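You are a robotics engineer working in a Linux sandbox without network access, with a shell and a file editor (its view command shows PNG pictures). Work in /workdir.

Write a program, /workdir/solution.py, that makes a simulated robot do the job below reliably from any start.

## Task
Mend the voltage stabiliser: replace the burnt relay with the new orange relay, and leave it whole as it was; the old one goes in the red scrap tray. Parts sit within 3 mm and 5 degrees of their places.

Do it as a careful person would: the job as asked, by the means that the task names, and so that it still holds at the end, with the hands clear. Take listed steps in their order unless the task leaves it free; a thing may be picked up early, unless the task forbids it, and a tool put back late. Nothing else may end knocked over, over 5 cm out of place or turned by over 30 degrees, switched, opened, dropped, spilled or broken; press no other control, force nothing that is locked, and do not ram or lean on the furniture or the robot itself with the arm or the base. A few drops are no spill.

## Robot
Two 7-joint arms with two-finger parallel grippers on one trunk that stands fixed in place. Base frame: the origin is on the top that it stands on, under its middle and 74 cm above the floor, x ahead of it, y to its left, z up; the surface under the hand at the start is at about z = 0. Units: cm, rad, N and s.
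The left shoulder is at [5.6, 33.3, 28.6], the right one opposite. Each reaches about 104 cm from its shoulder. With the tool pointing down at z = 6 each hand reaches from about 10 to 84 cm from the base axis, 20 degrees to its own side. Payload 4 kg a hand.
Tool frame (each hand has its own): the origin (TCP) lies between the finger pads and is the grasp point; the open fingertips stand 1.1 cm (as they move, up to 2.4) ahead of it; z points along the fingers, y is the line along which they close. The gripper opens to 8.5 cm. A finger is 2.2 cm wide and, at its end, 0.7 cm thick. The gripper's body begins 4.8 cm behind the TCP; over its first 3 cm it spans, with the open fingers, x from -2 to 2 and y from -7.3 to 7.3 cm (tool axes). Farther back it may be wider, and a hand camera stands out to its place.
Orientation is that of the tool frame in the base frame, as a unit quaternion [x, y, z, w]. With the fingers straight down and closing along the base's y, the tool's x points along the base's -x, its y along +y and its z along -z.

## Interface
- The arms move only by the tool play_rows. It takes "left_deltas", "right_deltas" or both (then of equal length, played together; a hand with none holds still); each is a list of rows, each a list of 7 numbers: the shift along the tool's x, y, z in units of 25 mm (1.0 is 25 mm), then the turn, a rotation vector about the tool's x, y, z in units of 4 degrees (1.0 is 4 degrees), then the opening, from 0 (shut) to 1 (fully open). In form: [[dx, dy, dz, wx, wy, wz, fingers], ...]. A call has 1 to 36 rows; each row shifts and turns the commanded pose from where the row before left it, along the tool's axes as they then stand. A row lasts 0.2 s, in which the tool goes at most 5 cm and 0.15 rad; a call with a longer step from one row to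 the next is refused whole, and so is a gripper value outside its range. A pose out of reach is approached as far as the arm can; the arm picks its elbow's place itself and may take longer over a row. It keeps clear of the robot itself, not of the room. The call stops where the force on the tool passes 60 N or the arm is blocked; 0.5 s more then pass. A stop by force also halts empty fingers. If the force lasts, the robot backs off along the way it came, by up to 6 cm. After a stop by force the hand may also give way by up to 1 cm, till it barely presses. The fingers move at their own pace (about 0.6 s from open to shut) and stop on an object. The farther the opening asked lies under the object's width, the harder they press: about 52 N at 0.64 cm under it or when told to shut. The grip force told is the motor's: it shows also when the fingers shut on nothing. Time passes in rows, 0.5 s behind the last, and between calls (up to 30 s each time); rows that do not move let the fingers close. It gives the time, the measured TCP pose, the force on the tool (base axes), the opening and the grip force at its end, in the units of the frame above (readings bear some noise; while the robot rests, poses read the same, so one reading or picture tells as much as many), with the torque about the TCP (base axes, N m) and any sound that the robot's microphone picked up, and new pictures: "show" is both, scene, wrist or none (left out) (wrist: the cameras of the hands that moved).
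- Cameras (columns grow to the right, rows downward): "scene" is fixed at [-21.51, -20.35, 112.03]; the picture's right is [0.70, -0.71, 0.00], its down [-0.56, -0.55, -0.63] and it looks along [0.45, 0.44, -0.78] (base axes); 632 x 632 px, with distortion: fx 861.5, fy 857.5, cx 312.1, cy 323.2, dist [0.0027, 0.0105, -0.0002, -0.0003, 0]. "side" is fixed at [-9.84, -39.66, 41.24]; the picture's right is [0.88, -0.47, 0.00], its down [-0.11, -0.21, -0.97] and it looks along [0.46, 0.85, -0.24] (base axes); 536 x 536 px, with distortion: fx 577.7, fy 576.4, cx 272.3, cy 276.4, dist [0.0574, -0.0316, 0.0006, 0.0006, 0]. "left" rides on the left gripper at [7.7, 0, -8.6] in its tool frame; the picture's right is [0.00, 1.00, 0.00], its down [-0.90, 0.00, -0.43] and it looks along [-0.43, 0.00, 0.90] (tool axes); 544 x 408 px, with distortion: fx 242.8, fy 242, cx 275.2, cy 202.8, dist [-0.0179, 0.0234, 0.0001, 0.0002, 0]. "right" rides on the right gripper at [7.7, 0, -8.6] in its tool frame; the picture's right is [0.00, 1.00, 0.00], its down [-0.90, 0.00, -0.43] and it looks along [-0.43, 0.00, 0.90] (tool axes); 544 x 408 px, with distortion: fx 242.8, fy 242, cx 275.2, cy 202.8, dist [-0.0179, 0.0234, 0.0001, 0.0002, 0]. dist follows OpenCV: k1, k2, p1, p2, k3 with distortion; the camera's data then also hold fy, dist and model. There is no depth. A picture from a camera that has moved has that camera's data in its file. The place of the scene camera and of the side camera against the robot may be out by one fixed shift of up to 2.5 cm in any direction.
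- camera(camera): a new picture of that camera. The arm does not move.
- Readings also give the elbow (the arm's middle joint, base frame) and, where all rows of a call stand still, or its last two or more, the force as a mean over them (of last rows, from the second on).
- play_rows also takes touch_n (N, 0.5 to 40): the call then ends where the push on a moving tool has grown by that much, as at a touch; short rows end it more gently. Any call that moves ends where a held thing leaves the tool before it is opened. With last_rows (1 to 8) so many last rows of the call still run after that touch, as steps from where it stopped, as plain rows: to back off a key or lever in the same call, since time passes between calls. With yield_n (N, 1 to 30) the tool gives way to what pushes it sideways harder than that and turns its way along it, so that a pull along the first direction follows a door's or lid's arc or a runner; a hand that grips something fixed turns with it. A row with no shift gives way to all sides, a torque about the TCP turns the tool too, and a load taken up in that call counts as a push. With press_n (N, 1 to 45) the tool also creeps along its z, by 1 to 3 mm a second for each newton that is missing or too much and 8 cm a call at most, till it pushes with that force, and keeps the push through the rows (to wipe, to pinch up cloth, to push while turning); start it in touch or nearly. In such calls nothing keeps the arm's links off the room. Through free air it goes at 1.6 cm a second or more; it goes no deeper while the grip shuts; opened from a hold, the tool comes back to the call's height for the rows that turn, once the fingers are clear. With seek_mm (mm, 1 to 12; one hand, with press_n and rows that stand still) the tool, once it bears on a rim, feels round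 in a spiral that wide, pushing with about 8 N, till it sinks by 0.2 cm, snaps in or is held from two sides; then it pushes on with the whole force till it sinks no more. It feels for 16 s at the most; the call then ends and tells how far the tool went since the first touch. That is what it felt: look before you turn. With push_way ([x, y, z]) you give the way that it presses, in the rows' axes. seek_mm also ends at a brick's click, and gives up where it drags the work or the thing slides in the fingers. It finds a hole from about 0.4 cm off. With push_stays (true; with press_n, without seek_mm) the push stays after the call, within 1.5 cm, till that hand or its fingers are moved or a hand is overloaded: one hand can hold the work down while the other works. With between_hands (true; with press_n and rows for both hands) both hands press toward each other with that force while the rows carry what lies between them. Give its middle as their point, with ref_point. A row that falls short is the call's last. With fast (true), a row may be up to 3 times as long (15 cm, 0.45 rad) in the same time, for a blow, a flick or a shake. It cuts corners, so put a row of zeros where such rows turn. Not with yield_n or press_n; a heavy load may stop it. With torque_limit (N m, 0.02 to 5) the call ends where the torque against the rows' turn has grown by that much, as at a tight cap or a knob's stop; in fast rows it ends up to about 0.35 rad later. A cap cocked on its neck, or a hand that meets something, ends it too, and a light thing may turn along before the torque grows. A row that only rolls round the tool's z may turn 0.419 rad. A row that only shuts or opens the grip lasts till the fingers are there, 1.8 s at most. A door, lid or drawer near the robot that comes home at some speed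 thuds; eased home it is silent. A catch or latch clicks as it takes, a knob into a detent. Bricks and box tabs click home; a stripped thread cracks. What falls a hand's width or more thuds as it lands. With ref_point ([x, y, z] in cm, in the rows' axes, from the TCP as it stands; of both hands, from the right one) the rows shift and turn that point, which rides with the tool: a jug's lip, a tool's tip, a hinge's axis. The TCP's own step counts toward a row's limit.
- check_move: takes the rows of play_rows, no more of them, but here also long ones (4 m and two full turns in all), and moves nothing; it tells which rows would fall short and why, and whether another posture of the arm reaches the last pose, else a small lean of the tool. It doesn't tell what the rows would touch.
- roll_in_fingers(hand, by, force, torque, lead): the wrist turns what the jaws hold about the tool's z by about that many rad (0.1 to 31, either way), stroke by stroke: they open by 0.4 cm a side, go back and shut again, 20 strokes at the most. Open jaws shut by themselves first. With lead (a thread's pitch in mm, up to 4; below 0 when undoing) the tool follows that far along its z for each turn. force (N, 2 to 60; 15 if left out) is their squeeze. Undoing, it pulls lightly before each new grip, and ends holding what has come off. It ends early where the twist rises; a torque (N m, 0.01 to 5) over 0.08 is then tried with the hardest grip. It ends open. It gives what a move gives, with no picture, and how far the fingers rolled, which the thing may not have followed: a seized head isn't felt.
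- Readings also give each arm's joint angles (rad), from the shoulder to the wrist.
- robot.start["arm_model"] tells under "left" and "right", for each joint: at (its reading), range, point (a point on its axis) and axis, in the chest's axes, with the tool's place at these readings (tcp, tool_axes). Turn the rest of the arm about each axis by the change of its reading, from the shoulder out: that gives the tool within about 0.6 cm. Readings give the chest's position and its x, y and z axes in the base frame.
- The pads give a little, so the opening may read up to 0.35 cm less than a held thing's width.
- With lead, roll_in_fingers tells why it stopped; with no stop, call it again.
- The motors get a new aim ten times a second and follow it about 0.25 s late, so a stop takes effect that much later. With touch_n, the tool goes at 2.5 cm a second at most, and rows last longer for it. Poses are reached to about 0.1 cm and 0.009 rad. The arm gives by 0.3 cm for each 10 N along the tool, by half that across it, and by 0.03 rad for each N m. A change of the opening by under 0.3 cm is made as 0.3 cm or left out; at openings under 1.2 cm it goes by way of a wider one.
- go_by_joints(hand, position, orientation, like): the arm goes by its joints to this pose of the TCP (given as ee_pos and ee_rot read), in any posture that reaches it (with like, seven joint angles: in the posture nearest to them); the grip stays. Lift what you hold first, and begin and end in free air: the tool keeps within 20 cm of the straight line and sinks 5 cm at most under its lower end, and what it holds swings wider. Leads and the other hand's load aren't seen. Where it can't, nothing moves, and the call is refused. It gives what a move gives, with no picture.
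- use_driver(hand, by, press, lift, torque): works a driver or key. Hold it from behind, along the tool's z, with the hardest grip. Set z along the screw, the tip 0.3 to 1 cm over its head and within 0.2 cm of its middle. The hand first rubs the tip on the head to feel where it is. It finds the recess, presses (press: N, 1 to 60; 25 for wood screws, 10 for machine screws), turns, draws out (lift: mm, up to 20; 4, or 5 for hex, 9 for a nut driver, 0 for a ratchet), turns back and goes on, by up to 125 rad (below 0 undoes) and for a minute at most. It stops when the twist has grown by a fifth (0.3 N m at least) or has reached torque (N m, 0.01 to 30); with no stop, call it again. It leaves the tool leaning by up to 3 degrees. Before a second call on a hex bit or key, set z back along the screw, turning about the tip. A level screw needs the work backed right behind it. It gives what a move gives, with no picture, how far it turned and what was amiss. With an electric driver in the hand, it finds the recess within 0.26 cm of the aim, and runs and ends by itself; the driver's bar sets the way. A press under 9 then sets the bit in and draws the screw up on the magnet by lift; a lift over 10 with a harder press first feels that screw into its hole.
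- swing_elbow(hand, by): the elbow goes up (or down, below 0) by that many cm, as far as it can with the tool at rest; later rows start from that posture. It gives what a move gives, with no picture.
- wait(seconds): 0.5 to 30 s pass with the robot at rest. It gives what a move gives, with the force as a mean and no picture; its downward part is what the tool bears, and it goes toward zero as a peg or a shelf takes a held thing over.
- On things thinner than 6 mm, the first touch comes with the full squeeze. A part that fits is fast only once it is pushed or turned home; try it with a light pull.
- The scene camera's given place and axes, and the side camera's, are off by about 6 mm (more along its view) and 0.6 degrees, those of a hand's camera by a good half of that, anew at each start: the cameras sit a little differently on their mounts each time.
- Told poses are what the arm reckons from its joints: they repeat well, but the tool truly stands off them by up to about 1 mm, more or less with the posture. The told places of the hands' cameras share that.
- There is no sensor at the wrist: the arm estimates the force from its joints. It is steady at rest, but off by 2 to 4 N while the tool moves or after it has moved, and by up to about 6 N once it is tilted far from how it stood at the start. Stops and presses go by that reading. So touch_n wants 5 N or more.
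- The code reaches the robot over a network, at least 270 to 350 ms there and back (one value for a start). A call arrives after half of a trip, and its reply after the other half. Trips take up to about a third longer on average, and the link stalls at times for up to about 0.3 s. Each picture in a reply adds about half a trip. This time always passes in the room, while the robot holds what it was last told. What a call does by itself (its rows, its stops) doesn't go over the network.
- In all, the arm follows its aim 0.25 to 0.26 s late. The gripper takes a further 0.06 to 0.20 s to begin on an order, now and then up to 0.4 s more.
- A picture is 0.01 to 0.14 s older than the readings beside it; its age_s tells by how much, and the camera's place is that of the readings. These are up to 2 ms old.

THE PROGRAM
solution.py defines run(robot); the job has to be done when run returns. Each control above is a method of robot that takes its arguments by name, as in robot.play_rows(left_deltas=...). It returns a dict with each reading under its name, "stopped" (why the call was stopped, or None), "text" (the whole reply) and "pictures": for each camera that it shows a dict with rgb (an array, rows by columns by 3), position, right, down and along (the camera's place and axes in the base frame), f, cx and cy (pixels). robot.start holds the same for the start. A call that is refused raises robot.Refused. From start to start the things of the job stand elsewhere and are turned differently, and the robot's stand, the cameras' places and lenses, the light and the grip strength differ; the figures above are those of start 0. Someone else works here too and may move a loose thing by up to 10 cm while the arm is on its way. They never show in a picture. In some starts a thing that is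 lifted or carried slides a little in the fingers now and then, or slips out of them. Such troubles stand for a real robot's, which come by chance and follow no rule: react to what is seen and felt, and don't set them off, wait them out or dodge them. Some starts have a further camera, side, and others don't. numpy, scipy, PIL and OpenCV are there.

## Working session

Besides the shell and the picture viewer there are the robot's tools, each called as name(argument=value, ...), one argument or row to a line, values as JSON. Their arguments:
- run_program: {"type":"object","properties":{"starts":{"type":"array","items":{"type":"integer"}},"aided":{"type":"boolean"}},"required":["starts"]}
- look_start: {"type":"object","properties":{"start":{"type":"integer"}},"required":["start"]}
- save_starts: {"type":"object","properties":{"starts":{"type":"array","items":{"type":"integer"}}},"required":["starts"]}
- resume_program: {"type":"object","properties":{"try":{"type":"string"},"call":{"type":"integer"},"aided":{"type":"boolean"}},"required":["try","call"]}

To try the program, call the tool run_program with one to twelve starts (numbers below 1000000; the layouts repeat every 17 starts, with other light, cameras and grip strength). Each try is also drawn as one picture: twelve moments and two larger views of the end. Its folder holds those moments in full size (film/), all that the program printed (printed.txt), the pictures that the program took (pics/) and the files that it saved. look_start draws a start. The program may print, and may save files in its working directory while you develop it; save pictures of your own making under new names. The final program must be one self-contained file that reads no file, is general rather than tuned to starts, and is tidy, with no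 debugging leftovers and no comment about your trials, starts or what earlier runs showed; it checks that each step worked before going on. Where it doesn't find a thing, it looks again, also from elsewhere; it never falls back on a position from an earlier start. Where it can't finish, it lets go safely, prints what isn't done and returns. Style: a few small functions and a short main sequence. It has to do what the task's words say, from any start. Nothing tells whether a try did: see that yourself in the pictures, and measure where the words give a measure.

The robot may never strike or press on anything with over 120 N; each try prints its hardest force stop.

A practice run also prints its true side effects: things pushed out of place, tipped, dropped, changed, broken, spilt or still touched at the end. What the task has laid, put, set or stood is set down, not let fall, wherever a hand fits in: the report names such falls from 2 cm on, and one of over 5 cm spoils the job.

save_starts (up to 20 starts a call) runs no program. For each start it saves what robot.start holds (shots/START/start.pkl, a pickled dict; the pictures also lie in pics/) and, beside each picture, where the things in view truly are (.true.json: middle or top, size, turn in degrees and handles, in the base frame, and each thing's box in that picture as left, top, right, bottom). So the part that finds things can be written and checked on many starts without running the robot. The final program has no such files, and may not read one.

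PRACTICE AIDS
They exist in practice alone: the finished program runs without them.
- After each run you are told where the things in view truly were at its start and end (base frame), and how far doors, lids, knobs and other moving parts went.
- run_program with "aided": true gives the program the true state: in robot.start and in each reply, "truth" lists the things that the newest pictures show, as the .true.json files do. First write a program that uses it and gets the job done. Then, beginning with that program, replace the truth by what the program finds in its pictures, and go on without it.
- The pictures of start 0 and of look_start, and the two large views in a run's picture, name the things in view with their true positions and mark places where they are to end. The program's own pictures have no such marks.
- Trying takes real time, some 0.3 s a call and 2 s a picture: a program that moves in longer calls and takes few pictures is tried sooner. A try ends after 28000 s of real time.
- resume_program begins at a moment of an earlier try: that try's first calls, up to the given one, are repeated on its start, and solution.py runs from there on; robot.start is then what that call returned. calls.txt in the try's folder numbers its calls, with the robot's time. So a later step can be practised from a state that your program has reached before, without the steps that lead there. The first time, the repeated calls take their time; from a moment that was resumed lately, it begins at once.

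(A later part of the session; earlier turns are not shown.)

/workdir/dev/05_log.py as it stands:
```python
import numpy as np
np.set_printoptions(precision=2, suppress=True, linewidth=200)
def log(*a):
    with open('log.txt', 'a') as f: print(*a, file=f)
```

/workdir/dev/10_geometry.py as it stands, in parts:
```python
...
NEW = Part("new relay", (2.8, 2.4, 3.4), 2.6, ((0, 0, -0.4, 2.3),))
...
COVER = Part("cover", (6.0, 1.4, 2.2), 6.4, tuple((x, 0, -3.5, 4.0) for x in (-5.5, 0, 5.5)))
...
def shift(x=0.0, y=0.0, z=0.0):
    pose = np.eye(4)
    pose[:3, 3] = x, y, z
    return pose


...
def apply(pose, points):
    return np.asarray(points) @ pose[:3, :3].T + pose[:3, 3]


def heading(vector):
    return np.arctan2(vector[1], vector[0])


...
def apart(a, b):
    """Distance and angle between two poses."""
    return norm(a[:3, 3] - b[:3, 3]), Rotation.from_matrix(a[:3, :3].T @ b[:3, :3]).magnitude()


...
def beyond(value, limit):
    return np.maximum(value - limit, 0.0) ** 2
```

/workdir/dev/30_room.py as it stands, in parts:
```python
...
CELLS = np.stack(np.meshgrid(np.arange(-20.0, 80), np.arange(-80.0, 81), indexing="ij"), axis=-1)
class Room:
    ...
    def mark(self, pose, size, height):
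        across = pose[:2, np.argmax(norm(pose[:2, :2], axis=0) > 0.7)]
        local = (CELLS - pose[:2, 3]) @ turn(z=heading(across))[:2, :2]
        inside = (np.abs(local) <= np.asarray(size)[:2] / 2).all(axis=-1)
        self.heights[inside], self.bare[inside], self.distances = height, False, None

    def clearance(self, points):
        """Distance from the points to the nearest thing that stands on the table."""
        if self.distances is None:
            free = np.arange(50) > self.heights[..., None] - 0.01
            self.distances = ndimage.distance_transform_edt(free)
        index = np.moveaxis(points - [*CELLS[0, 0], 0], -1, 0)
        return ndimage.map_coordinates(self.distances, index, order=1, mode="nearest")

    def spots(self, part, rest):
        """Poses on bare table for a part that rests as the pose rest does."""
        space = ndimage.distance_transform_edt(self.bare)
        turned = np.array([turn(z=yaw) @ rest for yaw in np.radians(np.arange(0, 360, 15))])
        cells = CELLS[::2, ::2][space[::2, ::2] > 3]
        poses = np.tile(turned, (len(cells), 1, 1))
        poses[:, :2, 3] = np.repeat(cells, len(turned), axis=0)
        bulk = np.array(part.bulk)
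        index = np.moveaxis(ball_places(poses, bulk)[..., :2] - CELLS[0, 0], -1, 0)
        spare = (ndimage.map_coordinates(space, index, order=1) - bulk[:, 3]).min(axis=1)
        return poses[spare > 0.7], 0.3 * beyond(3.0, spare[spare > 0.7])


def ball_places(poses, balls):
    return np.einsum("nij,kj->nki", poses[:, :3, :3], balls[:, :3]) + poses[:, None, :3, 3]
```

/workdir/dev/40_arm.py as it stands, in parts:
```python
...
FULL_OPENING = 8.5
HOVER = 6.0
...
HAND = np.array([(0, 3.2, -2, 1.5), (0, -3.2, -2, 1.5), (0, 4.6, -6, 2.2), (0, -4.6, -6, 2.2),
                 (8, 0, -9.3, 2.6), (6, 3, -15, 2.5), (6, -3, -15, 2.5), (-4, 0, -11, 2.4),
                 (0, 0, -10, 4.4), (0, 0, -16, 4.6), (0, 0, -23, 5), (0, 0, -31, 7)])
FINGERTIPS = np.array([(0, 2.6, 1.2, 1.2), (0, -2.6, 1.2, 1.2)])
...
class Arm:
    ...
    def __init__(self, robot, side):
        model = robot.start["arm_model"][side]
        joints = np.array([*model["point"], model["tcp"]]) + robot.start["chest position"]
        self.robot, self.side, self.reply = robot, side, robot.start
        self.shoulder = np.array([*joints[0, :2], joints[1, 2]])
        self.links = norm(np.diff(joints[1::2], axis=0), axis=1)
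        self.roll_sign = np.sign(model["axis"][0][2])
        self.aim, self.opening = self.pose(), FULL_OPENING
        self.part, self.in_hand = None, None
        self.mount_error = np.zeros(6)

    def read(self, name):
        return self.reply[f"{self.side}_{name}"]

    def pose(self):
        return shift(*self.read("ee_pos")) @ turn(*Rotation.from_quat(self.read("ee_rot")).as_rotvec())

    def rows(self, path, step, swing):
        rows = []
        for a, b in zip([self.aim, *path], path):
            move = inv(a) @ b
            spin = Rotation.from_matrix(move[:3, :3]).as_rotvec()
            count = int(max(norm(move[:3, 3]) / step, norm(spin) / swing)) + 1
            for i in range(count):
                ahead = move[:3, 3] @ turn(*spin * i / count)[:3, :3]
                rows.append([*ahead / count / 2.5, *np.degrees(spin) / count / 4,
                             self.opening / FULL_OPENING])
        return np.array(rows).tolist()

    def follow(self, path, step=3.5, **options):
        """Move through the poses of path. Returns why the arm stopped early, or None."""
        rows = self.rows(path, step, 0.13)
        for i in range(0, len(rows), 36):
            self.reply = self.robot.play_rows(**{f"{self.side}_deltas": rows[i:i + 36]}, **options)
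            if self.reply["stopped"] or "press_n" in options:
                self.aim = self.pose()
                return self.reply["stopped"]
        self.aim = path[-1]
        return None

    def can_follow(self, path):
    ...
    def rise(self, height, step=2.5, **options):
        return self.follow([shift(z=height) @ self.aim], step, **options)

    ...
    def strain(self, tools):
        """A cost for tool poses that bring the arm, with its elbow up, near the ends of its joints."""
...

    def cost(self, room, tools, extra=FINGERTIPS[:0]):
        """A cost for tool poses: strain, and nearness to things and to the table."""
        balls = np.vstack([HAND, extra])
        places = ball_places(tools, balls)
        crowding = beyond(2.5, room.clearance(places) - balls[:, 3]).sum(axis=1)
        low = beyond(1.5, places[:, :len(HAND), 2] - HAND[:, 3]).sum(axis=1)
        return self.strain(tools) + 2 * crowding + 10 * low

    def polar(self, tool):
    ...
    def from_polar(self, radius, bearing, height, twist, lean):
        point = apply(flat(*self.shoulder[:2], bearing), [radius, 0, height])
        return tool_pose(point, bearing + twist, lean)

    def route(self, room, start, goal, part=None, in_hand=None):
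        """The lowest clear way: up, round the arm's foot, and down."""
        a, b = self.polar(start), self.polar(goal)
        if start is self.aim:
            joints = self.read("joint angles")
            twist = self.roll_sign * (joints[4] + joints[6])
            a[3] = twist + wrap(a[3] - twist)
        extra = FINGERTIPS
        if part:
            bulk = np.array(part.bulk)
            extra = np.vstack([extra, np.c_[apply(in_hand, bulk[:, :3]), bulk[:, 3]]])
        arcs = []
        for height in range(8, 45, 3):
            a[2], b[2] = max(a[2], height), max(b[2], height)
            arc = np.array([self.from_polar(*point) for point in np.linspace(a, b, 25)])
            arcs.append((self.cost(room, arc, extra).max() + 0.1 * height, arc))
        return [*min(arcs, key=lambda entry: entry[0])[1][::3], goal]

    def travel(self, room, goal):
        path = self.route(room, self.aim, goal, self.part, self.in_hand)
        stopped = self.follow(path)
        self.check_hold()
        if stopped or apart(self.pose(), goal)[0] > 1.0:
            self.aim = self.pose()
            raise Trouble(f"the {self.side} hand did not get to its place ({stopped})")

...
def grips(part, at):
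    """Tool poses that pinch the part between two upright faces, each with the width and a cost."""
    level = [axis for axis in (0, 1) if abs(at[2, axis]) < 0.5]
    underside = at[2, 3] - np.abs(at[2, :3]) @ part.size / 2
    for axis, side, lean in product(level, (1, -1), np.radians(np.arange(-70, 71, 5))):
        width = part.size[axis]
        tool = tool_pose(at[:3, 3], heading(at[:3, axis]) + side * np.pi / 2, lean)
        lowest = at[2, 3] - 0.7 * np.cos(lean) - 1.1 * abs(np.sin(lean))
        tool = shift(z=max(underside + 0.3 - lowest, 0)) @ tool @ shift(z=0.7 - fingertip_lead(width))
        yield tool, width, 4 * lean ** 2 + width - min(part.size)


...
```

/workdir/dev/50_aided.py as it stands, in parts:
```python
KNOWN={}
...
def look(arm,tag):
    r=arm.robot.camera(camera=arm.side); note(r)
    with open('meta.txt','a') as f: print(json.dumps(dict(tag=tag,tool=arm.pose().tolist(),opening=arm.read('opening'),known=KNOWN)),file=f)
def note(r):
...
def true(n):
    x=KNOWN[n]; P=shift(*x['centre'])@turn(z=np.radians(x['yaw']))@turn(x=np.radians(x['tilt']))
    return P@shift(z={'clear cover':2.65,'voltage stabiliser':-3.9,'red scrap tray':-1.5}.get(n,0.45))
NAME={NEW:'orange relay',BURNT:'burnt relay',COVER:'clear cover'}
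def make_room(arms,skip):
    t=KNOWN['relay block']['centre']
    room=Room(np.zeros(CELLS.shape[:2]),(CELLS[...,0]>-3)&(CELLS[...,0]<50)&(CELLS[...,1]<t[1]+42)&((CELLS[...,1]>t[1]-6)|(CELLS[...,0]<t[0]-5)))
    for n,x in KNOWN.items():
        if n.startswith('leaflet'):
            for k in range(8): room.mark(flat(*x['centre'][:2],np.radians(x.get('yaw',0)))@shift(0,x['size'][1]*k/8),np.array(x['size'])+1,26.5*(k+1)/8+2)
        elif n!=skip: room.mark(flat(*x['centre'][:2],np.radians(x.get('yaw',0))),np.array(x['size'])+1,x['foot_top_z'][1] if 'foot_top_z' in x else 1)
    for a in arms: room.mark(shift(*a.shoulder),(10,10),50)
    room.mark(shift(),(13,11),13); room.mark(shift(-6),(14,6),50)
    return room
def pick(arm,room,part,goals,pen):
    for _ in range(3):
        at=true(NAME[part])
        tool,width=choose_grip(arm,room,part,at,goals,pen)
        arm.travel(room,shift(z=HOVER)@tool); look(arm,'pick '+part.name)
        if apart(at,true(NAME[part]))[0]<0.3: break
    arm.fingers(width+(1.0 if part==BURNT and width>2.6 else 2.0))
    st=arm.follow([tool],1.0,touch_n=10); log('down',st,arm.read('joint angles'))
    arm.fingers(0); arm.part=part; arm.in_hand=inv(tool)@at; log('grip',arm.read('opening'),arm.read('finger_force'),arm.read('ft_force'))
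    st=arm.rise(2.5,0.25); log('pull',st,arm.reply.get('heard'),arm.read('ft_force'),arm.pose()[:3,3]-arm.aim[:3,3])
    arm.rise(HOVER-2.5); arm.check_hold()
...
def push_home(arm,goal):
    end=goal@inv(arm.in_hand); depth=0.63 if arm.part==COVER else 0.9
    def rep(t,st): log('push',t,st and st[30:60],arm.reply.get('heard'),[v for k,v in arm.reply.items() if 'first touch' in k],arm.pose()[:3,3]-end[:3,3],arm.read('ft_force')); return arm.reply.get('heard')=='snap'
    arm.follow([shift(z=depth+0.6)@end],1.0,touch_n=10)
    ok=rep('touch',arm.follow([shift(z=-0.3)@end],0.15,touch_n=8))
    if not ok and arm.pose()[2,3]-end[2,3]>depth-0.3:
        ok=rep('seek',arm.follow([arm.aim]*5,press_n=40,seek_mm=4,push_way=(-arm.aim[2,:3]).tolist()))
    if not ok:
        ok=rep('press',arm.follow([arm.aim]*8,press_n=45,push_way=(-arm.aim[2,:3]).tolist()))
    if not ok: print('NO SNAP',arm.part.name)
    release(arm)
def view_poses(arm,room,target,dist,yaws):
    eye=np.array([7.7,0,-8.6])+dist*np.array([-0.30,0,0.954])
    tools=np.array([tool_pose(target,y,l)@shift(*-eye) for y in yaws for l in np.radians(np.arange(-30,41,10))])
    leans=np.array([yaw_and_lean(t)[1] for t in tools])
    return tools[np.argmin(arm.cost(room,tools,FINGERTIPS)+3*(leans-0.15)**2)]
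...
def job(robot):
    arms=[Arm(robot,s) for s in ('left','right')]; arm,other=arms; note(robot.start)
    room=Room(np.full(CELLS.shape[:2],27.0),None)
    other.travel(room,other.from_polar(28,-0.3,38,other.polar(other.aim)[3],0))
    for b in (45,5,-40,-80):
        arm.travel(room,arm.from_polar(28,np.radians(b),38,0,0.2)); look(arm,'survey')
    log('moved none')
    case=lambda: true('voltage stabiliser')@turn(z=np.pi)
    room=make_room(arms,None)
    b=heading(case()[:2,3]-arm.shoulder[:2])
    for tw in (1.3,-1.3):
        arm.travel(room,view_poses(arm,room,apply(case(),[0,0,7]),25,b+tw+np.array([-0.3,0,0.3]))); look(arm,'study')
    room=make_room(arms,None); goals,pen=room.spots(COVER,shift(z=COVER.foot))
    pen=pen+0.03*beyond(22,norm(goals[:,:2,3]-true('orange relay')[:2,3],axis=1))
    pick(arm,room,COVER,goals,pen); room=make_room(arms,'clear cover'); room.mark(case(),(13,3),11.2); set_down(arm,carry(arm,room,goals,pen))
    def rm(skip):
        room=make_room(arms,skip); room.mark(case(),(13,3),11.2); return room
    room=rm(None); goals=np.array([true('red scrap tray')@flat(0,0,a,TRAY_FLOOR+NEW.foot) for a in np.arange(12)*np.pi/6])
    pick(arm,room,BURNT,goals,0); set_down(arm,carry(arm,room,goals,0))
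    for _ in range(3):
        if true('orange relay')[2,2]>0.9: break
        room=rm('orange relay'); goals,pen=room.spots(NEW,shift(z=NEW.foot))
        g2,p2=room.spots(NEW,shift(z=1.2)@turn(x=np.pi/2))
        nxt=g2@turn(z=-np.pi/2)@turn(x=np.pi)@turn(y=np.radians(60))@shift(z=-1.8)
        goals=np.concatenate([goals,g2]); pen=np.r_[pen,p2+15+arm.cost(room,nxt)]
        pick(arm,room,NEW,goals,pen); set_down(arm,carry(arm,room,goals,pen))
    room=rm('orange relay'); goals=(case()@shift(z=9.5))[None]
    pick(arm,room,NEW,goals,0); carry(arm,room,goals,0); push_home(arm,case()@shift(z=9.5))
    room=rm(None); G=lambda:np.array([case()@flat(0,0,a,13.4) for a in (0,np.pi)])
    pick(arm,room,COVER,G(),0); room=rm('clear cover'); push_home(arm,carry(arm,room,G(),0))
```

View /workdir/tmp/m.png

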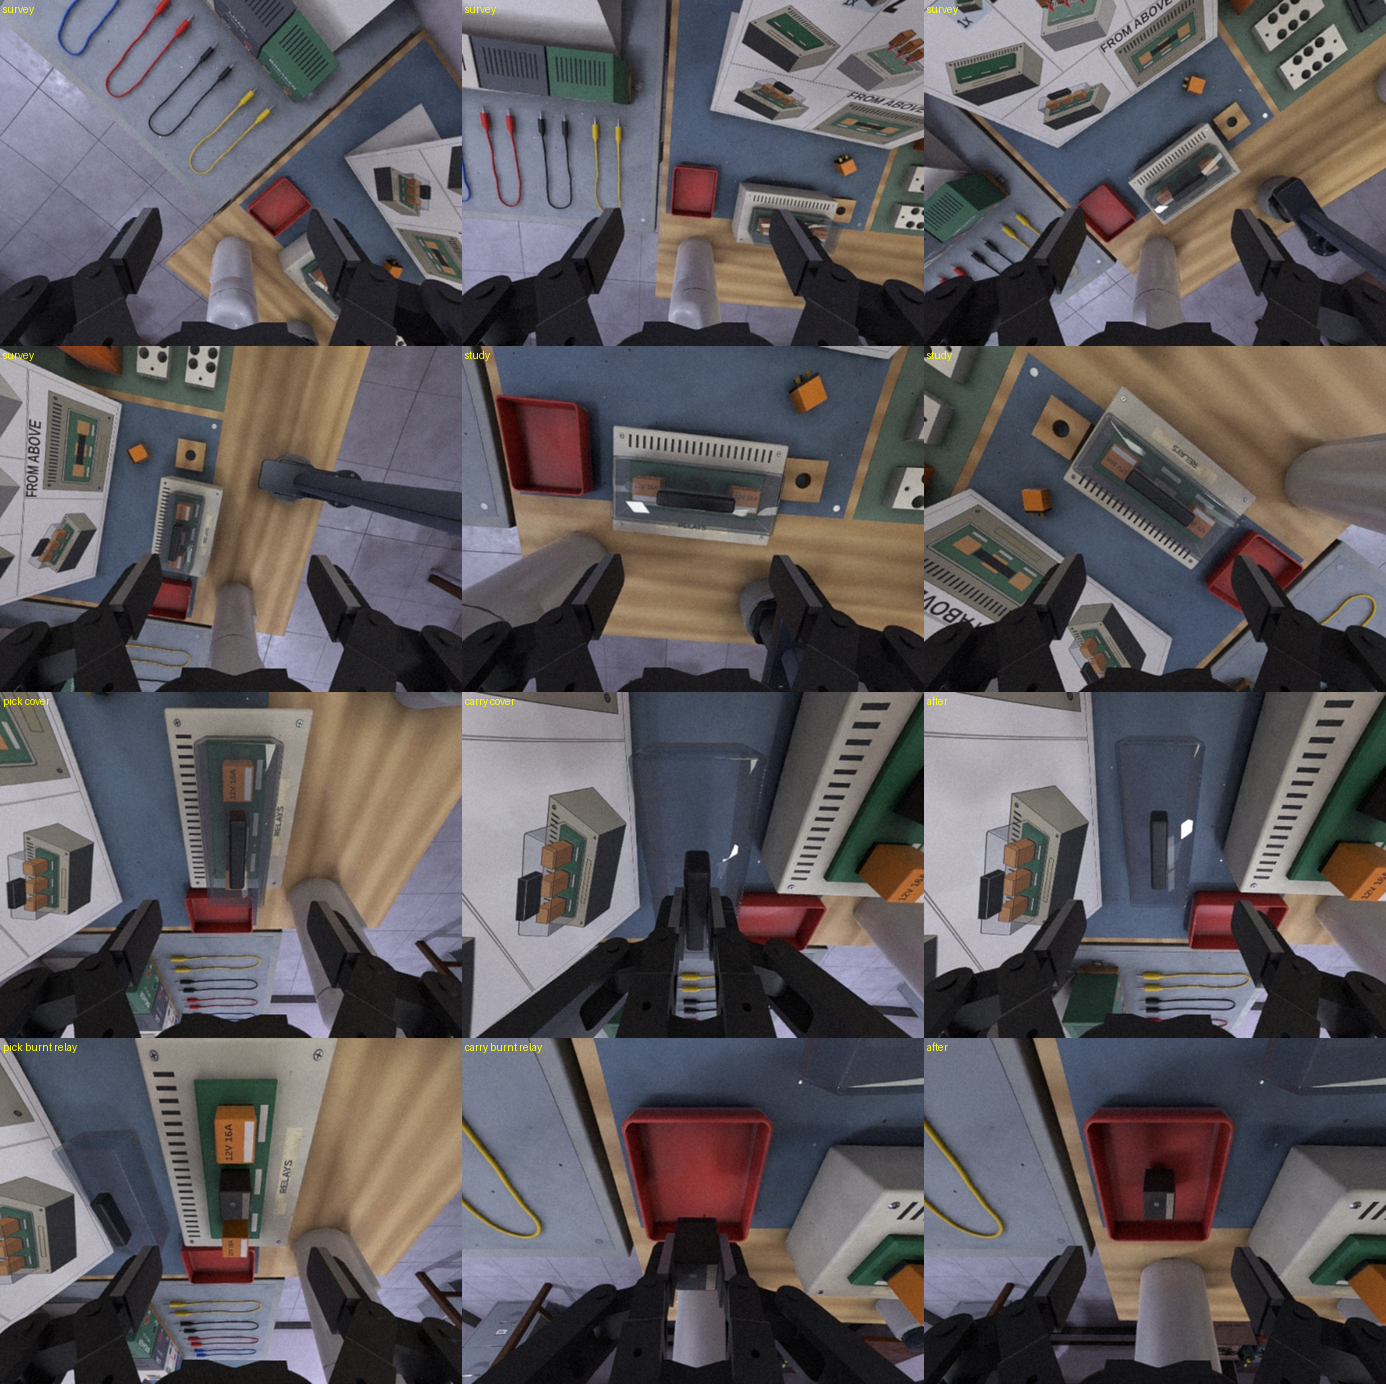

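View /workdir/tmp/m2.png

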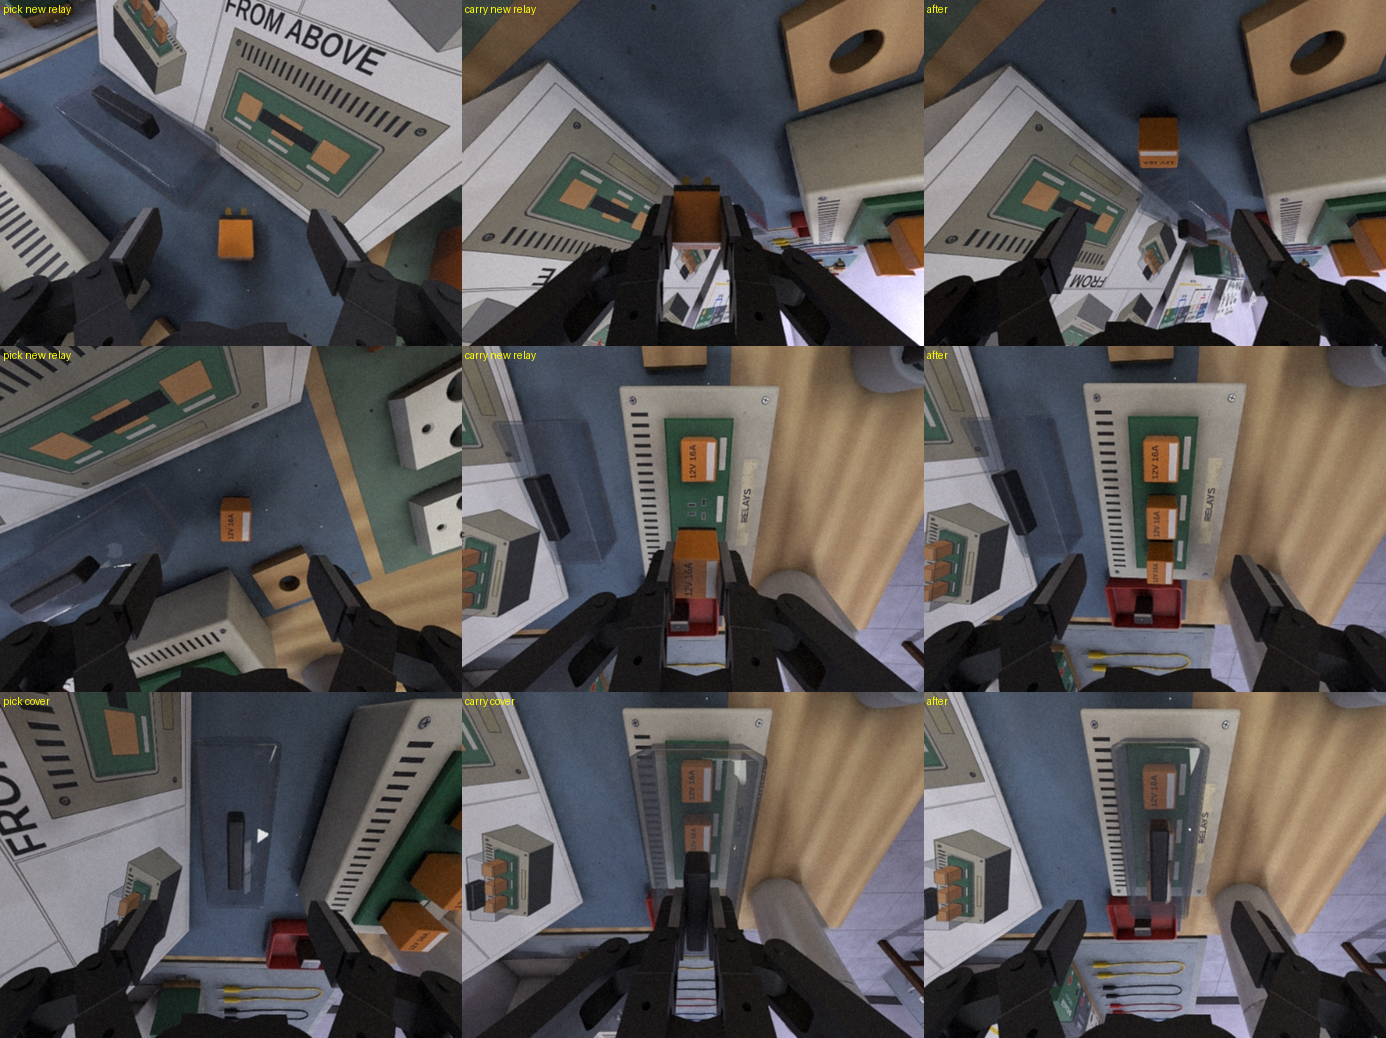

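```bash
cd /workdir && python - <<'E'
s=open('dev/40_arm.py').read()
s=s.replace('''        self.aim, self.opening = self.pose(), FULL_OPENING
''','''        self.opening = FULL_OPENING
''')
s=s.replace("zip([self.aim, *path], path)","zip([self.pose(), *path], path)")
s=s.replace('''            if self.reply["stopped"] or "press_n" in options:
                self.aim = self.pose()
                return self.reply["stopped"]
        self.aim = path[-1]
        return None
''','''            if self.reply["stopped"]:
                break
        return self.reply["stopped"]
''')
s=s.replace("            self.aim = self.pose()\n","")
s=s.replace("if start is self.aim:","if np.allclose(start, self.pose()):")
s=s.replace("self.aim","self.pose()").replace("arm.aim","arm.pose()")
s=s.replace('''    def cost(self, room, tools, extra=FINGERTIPS[:0]):
        """A cost for tool poses: strain, and nearness to things and to the table."""
        balls = np.vstack([HAND, extra])
        places = ball_places(tools, balls)
        crowding = beyond(2.5, room.clearance(places) - balls[:, 3]).sum(axis=1)
        low = beyond(1.5, places[:, :len(HAND), 2] - HAND[:, 3]).sum(axis=1)
        return self.strain(tools) + 2 * crowding + 10 * low
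''','''    def cost(self, room, tools):
        """A cost for tool poses: strain, and nearness to things and to the table."""
        heights = ball_places(tools, HAND)[..., 2] - HAND[:, 3]
        low = 10 * beyond(1.5, heights).sum(axis=1) + 0.1 * beyond(17.0, heights[:, -1])
        return self.strain(tools) + room.crowding(tools, HAND) + low
''')
a=s.index("        extra = FINGERTIPS\n"); b=s.index("    def travel")
s=s[:a]+'''        balls = np.vstack([HAND, FINGERTIPS])
        if part:
            bulk = np.array(part.bulk)
            balls = np.vstack([balls, np.c_[apply(in_hand, bulk[:, :3]), bulk[:, 3]]])
        arcs = []
        for height in range(8, 45, 2):
            a[2], b[2] = max(a[2], height), max(b[2], height)
            arc = np.array([self.from_polar(*point) for point in np.linspace(a, b, 25)])
            arcs.append((room.crowding(arc, balls).sum() + 0.2 * self.strain(arc).max() + 0.1 * height, arc))
        return [*min(arcs, key=lambda entry: entry[0])[1][::3], goal]

'''+s[b:]
s=s.replace("np.arange(-70, 71, 5)","np.arange(-60, 61, 5)")
open('dev/40_arm.py','w').write(s)
s=open('dev/30_room.py').read()
a=s.index("    def clearance"); b=s.index("    def spots")
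s=s[:a]+'''    def crowding(self, poses, balls):
        """A cost for each pose at which the balls come near something that stands on the table."""
        if self.distances is None:
            self.distances = ndimage.distance_transform_edt(np.arange(50) >= self.heights[..., None])
        index = np.moveaxis(ball_places(poses, balls) - [*CELLS[0, 0], 0], -1, 0)
        gaps = ndimage.map_coordinates(self.distances, index, order=1, mode="nearest") - balls[:, 3]
        return 2 * beyond(2.5, gaps).sum(axis=1)

'''+s[b:]
open('dev/30_room.py','w').write(s)
s=open('dev/50_aided.py').read()
s=s.replace("other.aim","other.pose()").replace("arm.aim","arm.pose()")
a=s.index("    if not ok and arm.pose()[2,3]"); b=s.index("    if not ok: print")
s=s[:a]+'''    if not ok: ok=rep('press',arm.follow([arm.pose()]*8,press_n=45,push_way=(-arm.pose()[2,:3]).tolist()))
    if not ok:
        rep('rise',arm.rise(2.0,0.5)); arm.follow([shift(z=depth+0.4)@end],1.0,touch_n=10)
        ok=rep('seek',arm.follow([arm.pose()]*5,press_n=40,seek_mm=4,push_way=(-arm.pose()[2,:3]).tolist()))
    if not ok:
        ok=rep('press',arm.follow([arm.pose()]*8,press_n=45,push_way=(-arm.pose()[2,:3]).tolist()))
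    rep('still',arm.follow([arm.pose()]*2))
'''+s[b:]
s=s.replace("    for a in arms: room.mark","    room.heights[CELLS[...,1]>t[1]+46]=12; room.heights[CELLS[...,1]<t[1]-30]=np.maximum(room.heights[CELLS[...,1]<t[1]-30],9)\n    for a in arms: room.mark")
s=s.replace("log('down',st,arm.read('joint angles'))","log('down',st,arm.read('joint angles')); look(arm,'down '+part.name)\n    if apart(at,true(NAME[part]))[0]>0.5: arm.rise(HOVER); return pick(arm,room,part,goals,pen)")
# stand the relay up first, with two close views
a=s.index("    for _ in range(3):\n        if true('orange relay')"); b=s.index("    room=rm('orange relay'); goals=(case()")
blk=s[a:b]; s=s[:a]+s[b:]
blk=blk.replace("        room=rm('orange relay'); goals,pen=room.spots(NEW,shift(z=NEW.foot))\n","""        room=rm(None); p=true('orange relay')[:3,3]; b=heading(p[:2]-arm.shoulder[:2])
        if _==0:
          for tw in (1.3,-1.3):
            arm.travel(room,view_poses(arm,room,p,21,b+tw+np.array([-0.3,0,0.3]))); look(arm,'inspect')
        room=rm('orange relay'); goals,pen=room.spots(NEW,shift(z=NEW.foot))
        socket=case()@shift(z=9.5); gs=sorted([(c+arm.cost(room,t[None])[0],i,inv(socket)@t) for i,(t,w,c) in enumerate(grips(NEW,socket))],key=lambda e:e[0])[:12]
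        pen=pen+np.min([c-gs[0][0]+arm.cost(room,goals@g) for c,i,g in gs],axis=0)
""").replace("np.radians(60))@shift","np.radians(50))@shift")
rm='''    def rm(skip):
        room=make_room(arms,skip); room.mark(case(),(13,3),11.2); return room
'''
s=s.replace(rm,'')
rm=rm.replace("room.mark(case(),(13,3),11.2)","room.mark(case(),(13,3),11.2 if KNOWN['clear cover']['centre'][2]<8 else 14.5)")
s=s.replace("    room=make_room(arms,None); goals,pen=room.spots(COVER",rm+blk+"    room=make_room(arms,None); goals,pen=room.spots(COVER")
s=s.replace("0.03*beyond(22,","0.1*beyond(18,")
open('dev/50_aided.py','w').write(s)
E
cat dev/05_log.py dev/10_geometry.py dev/30_room.py dev/40_arm.py dev/50_aided.py > solution.py; python -c "import solution"; grep -n "aim" solution.py
```

```text
(no output)
```

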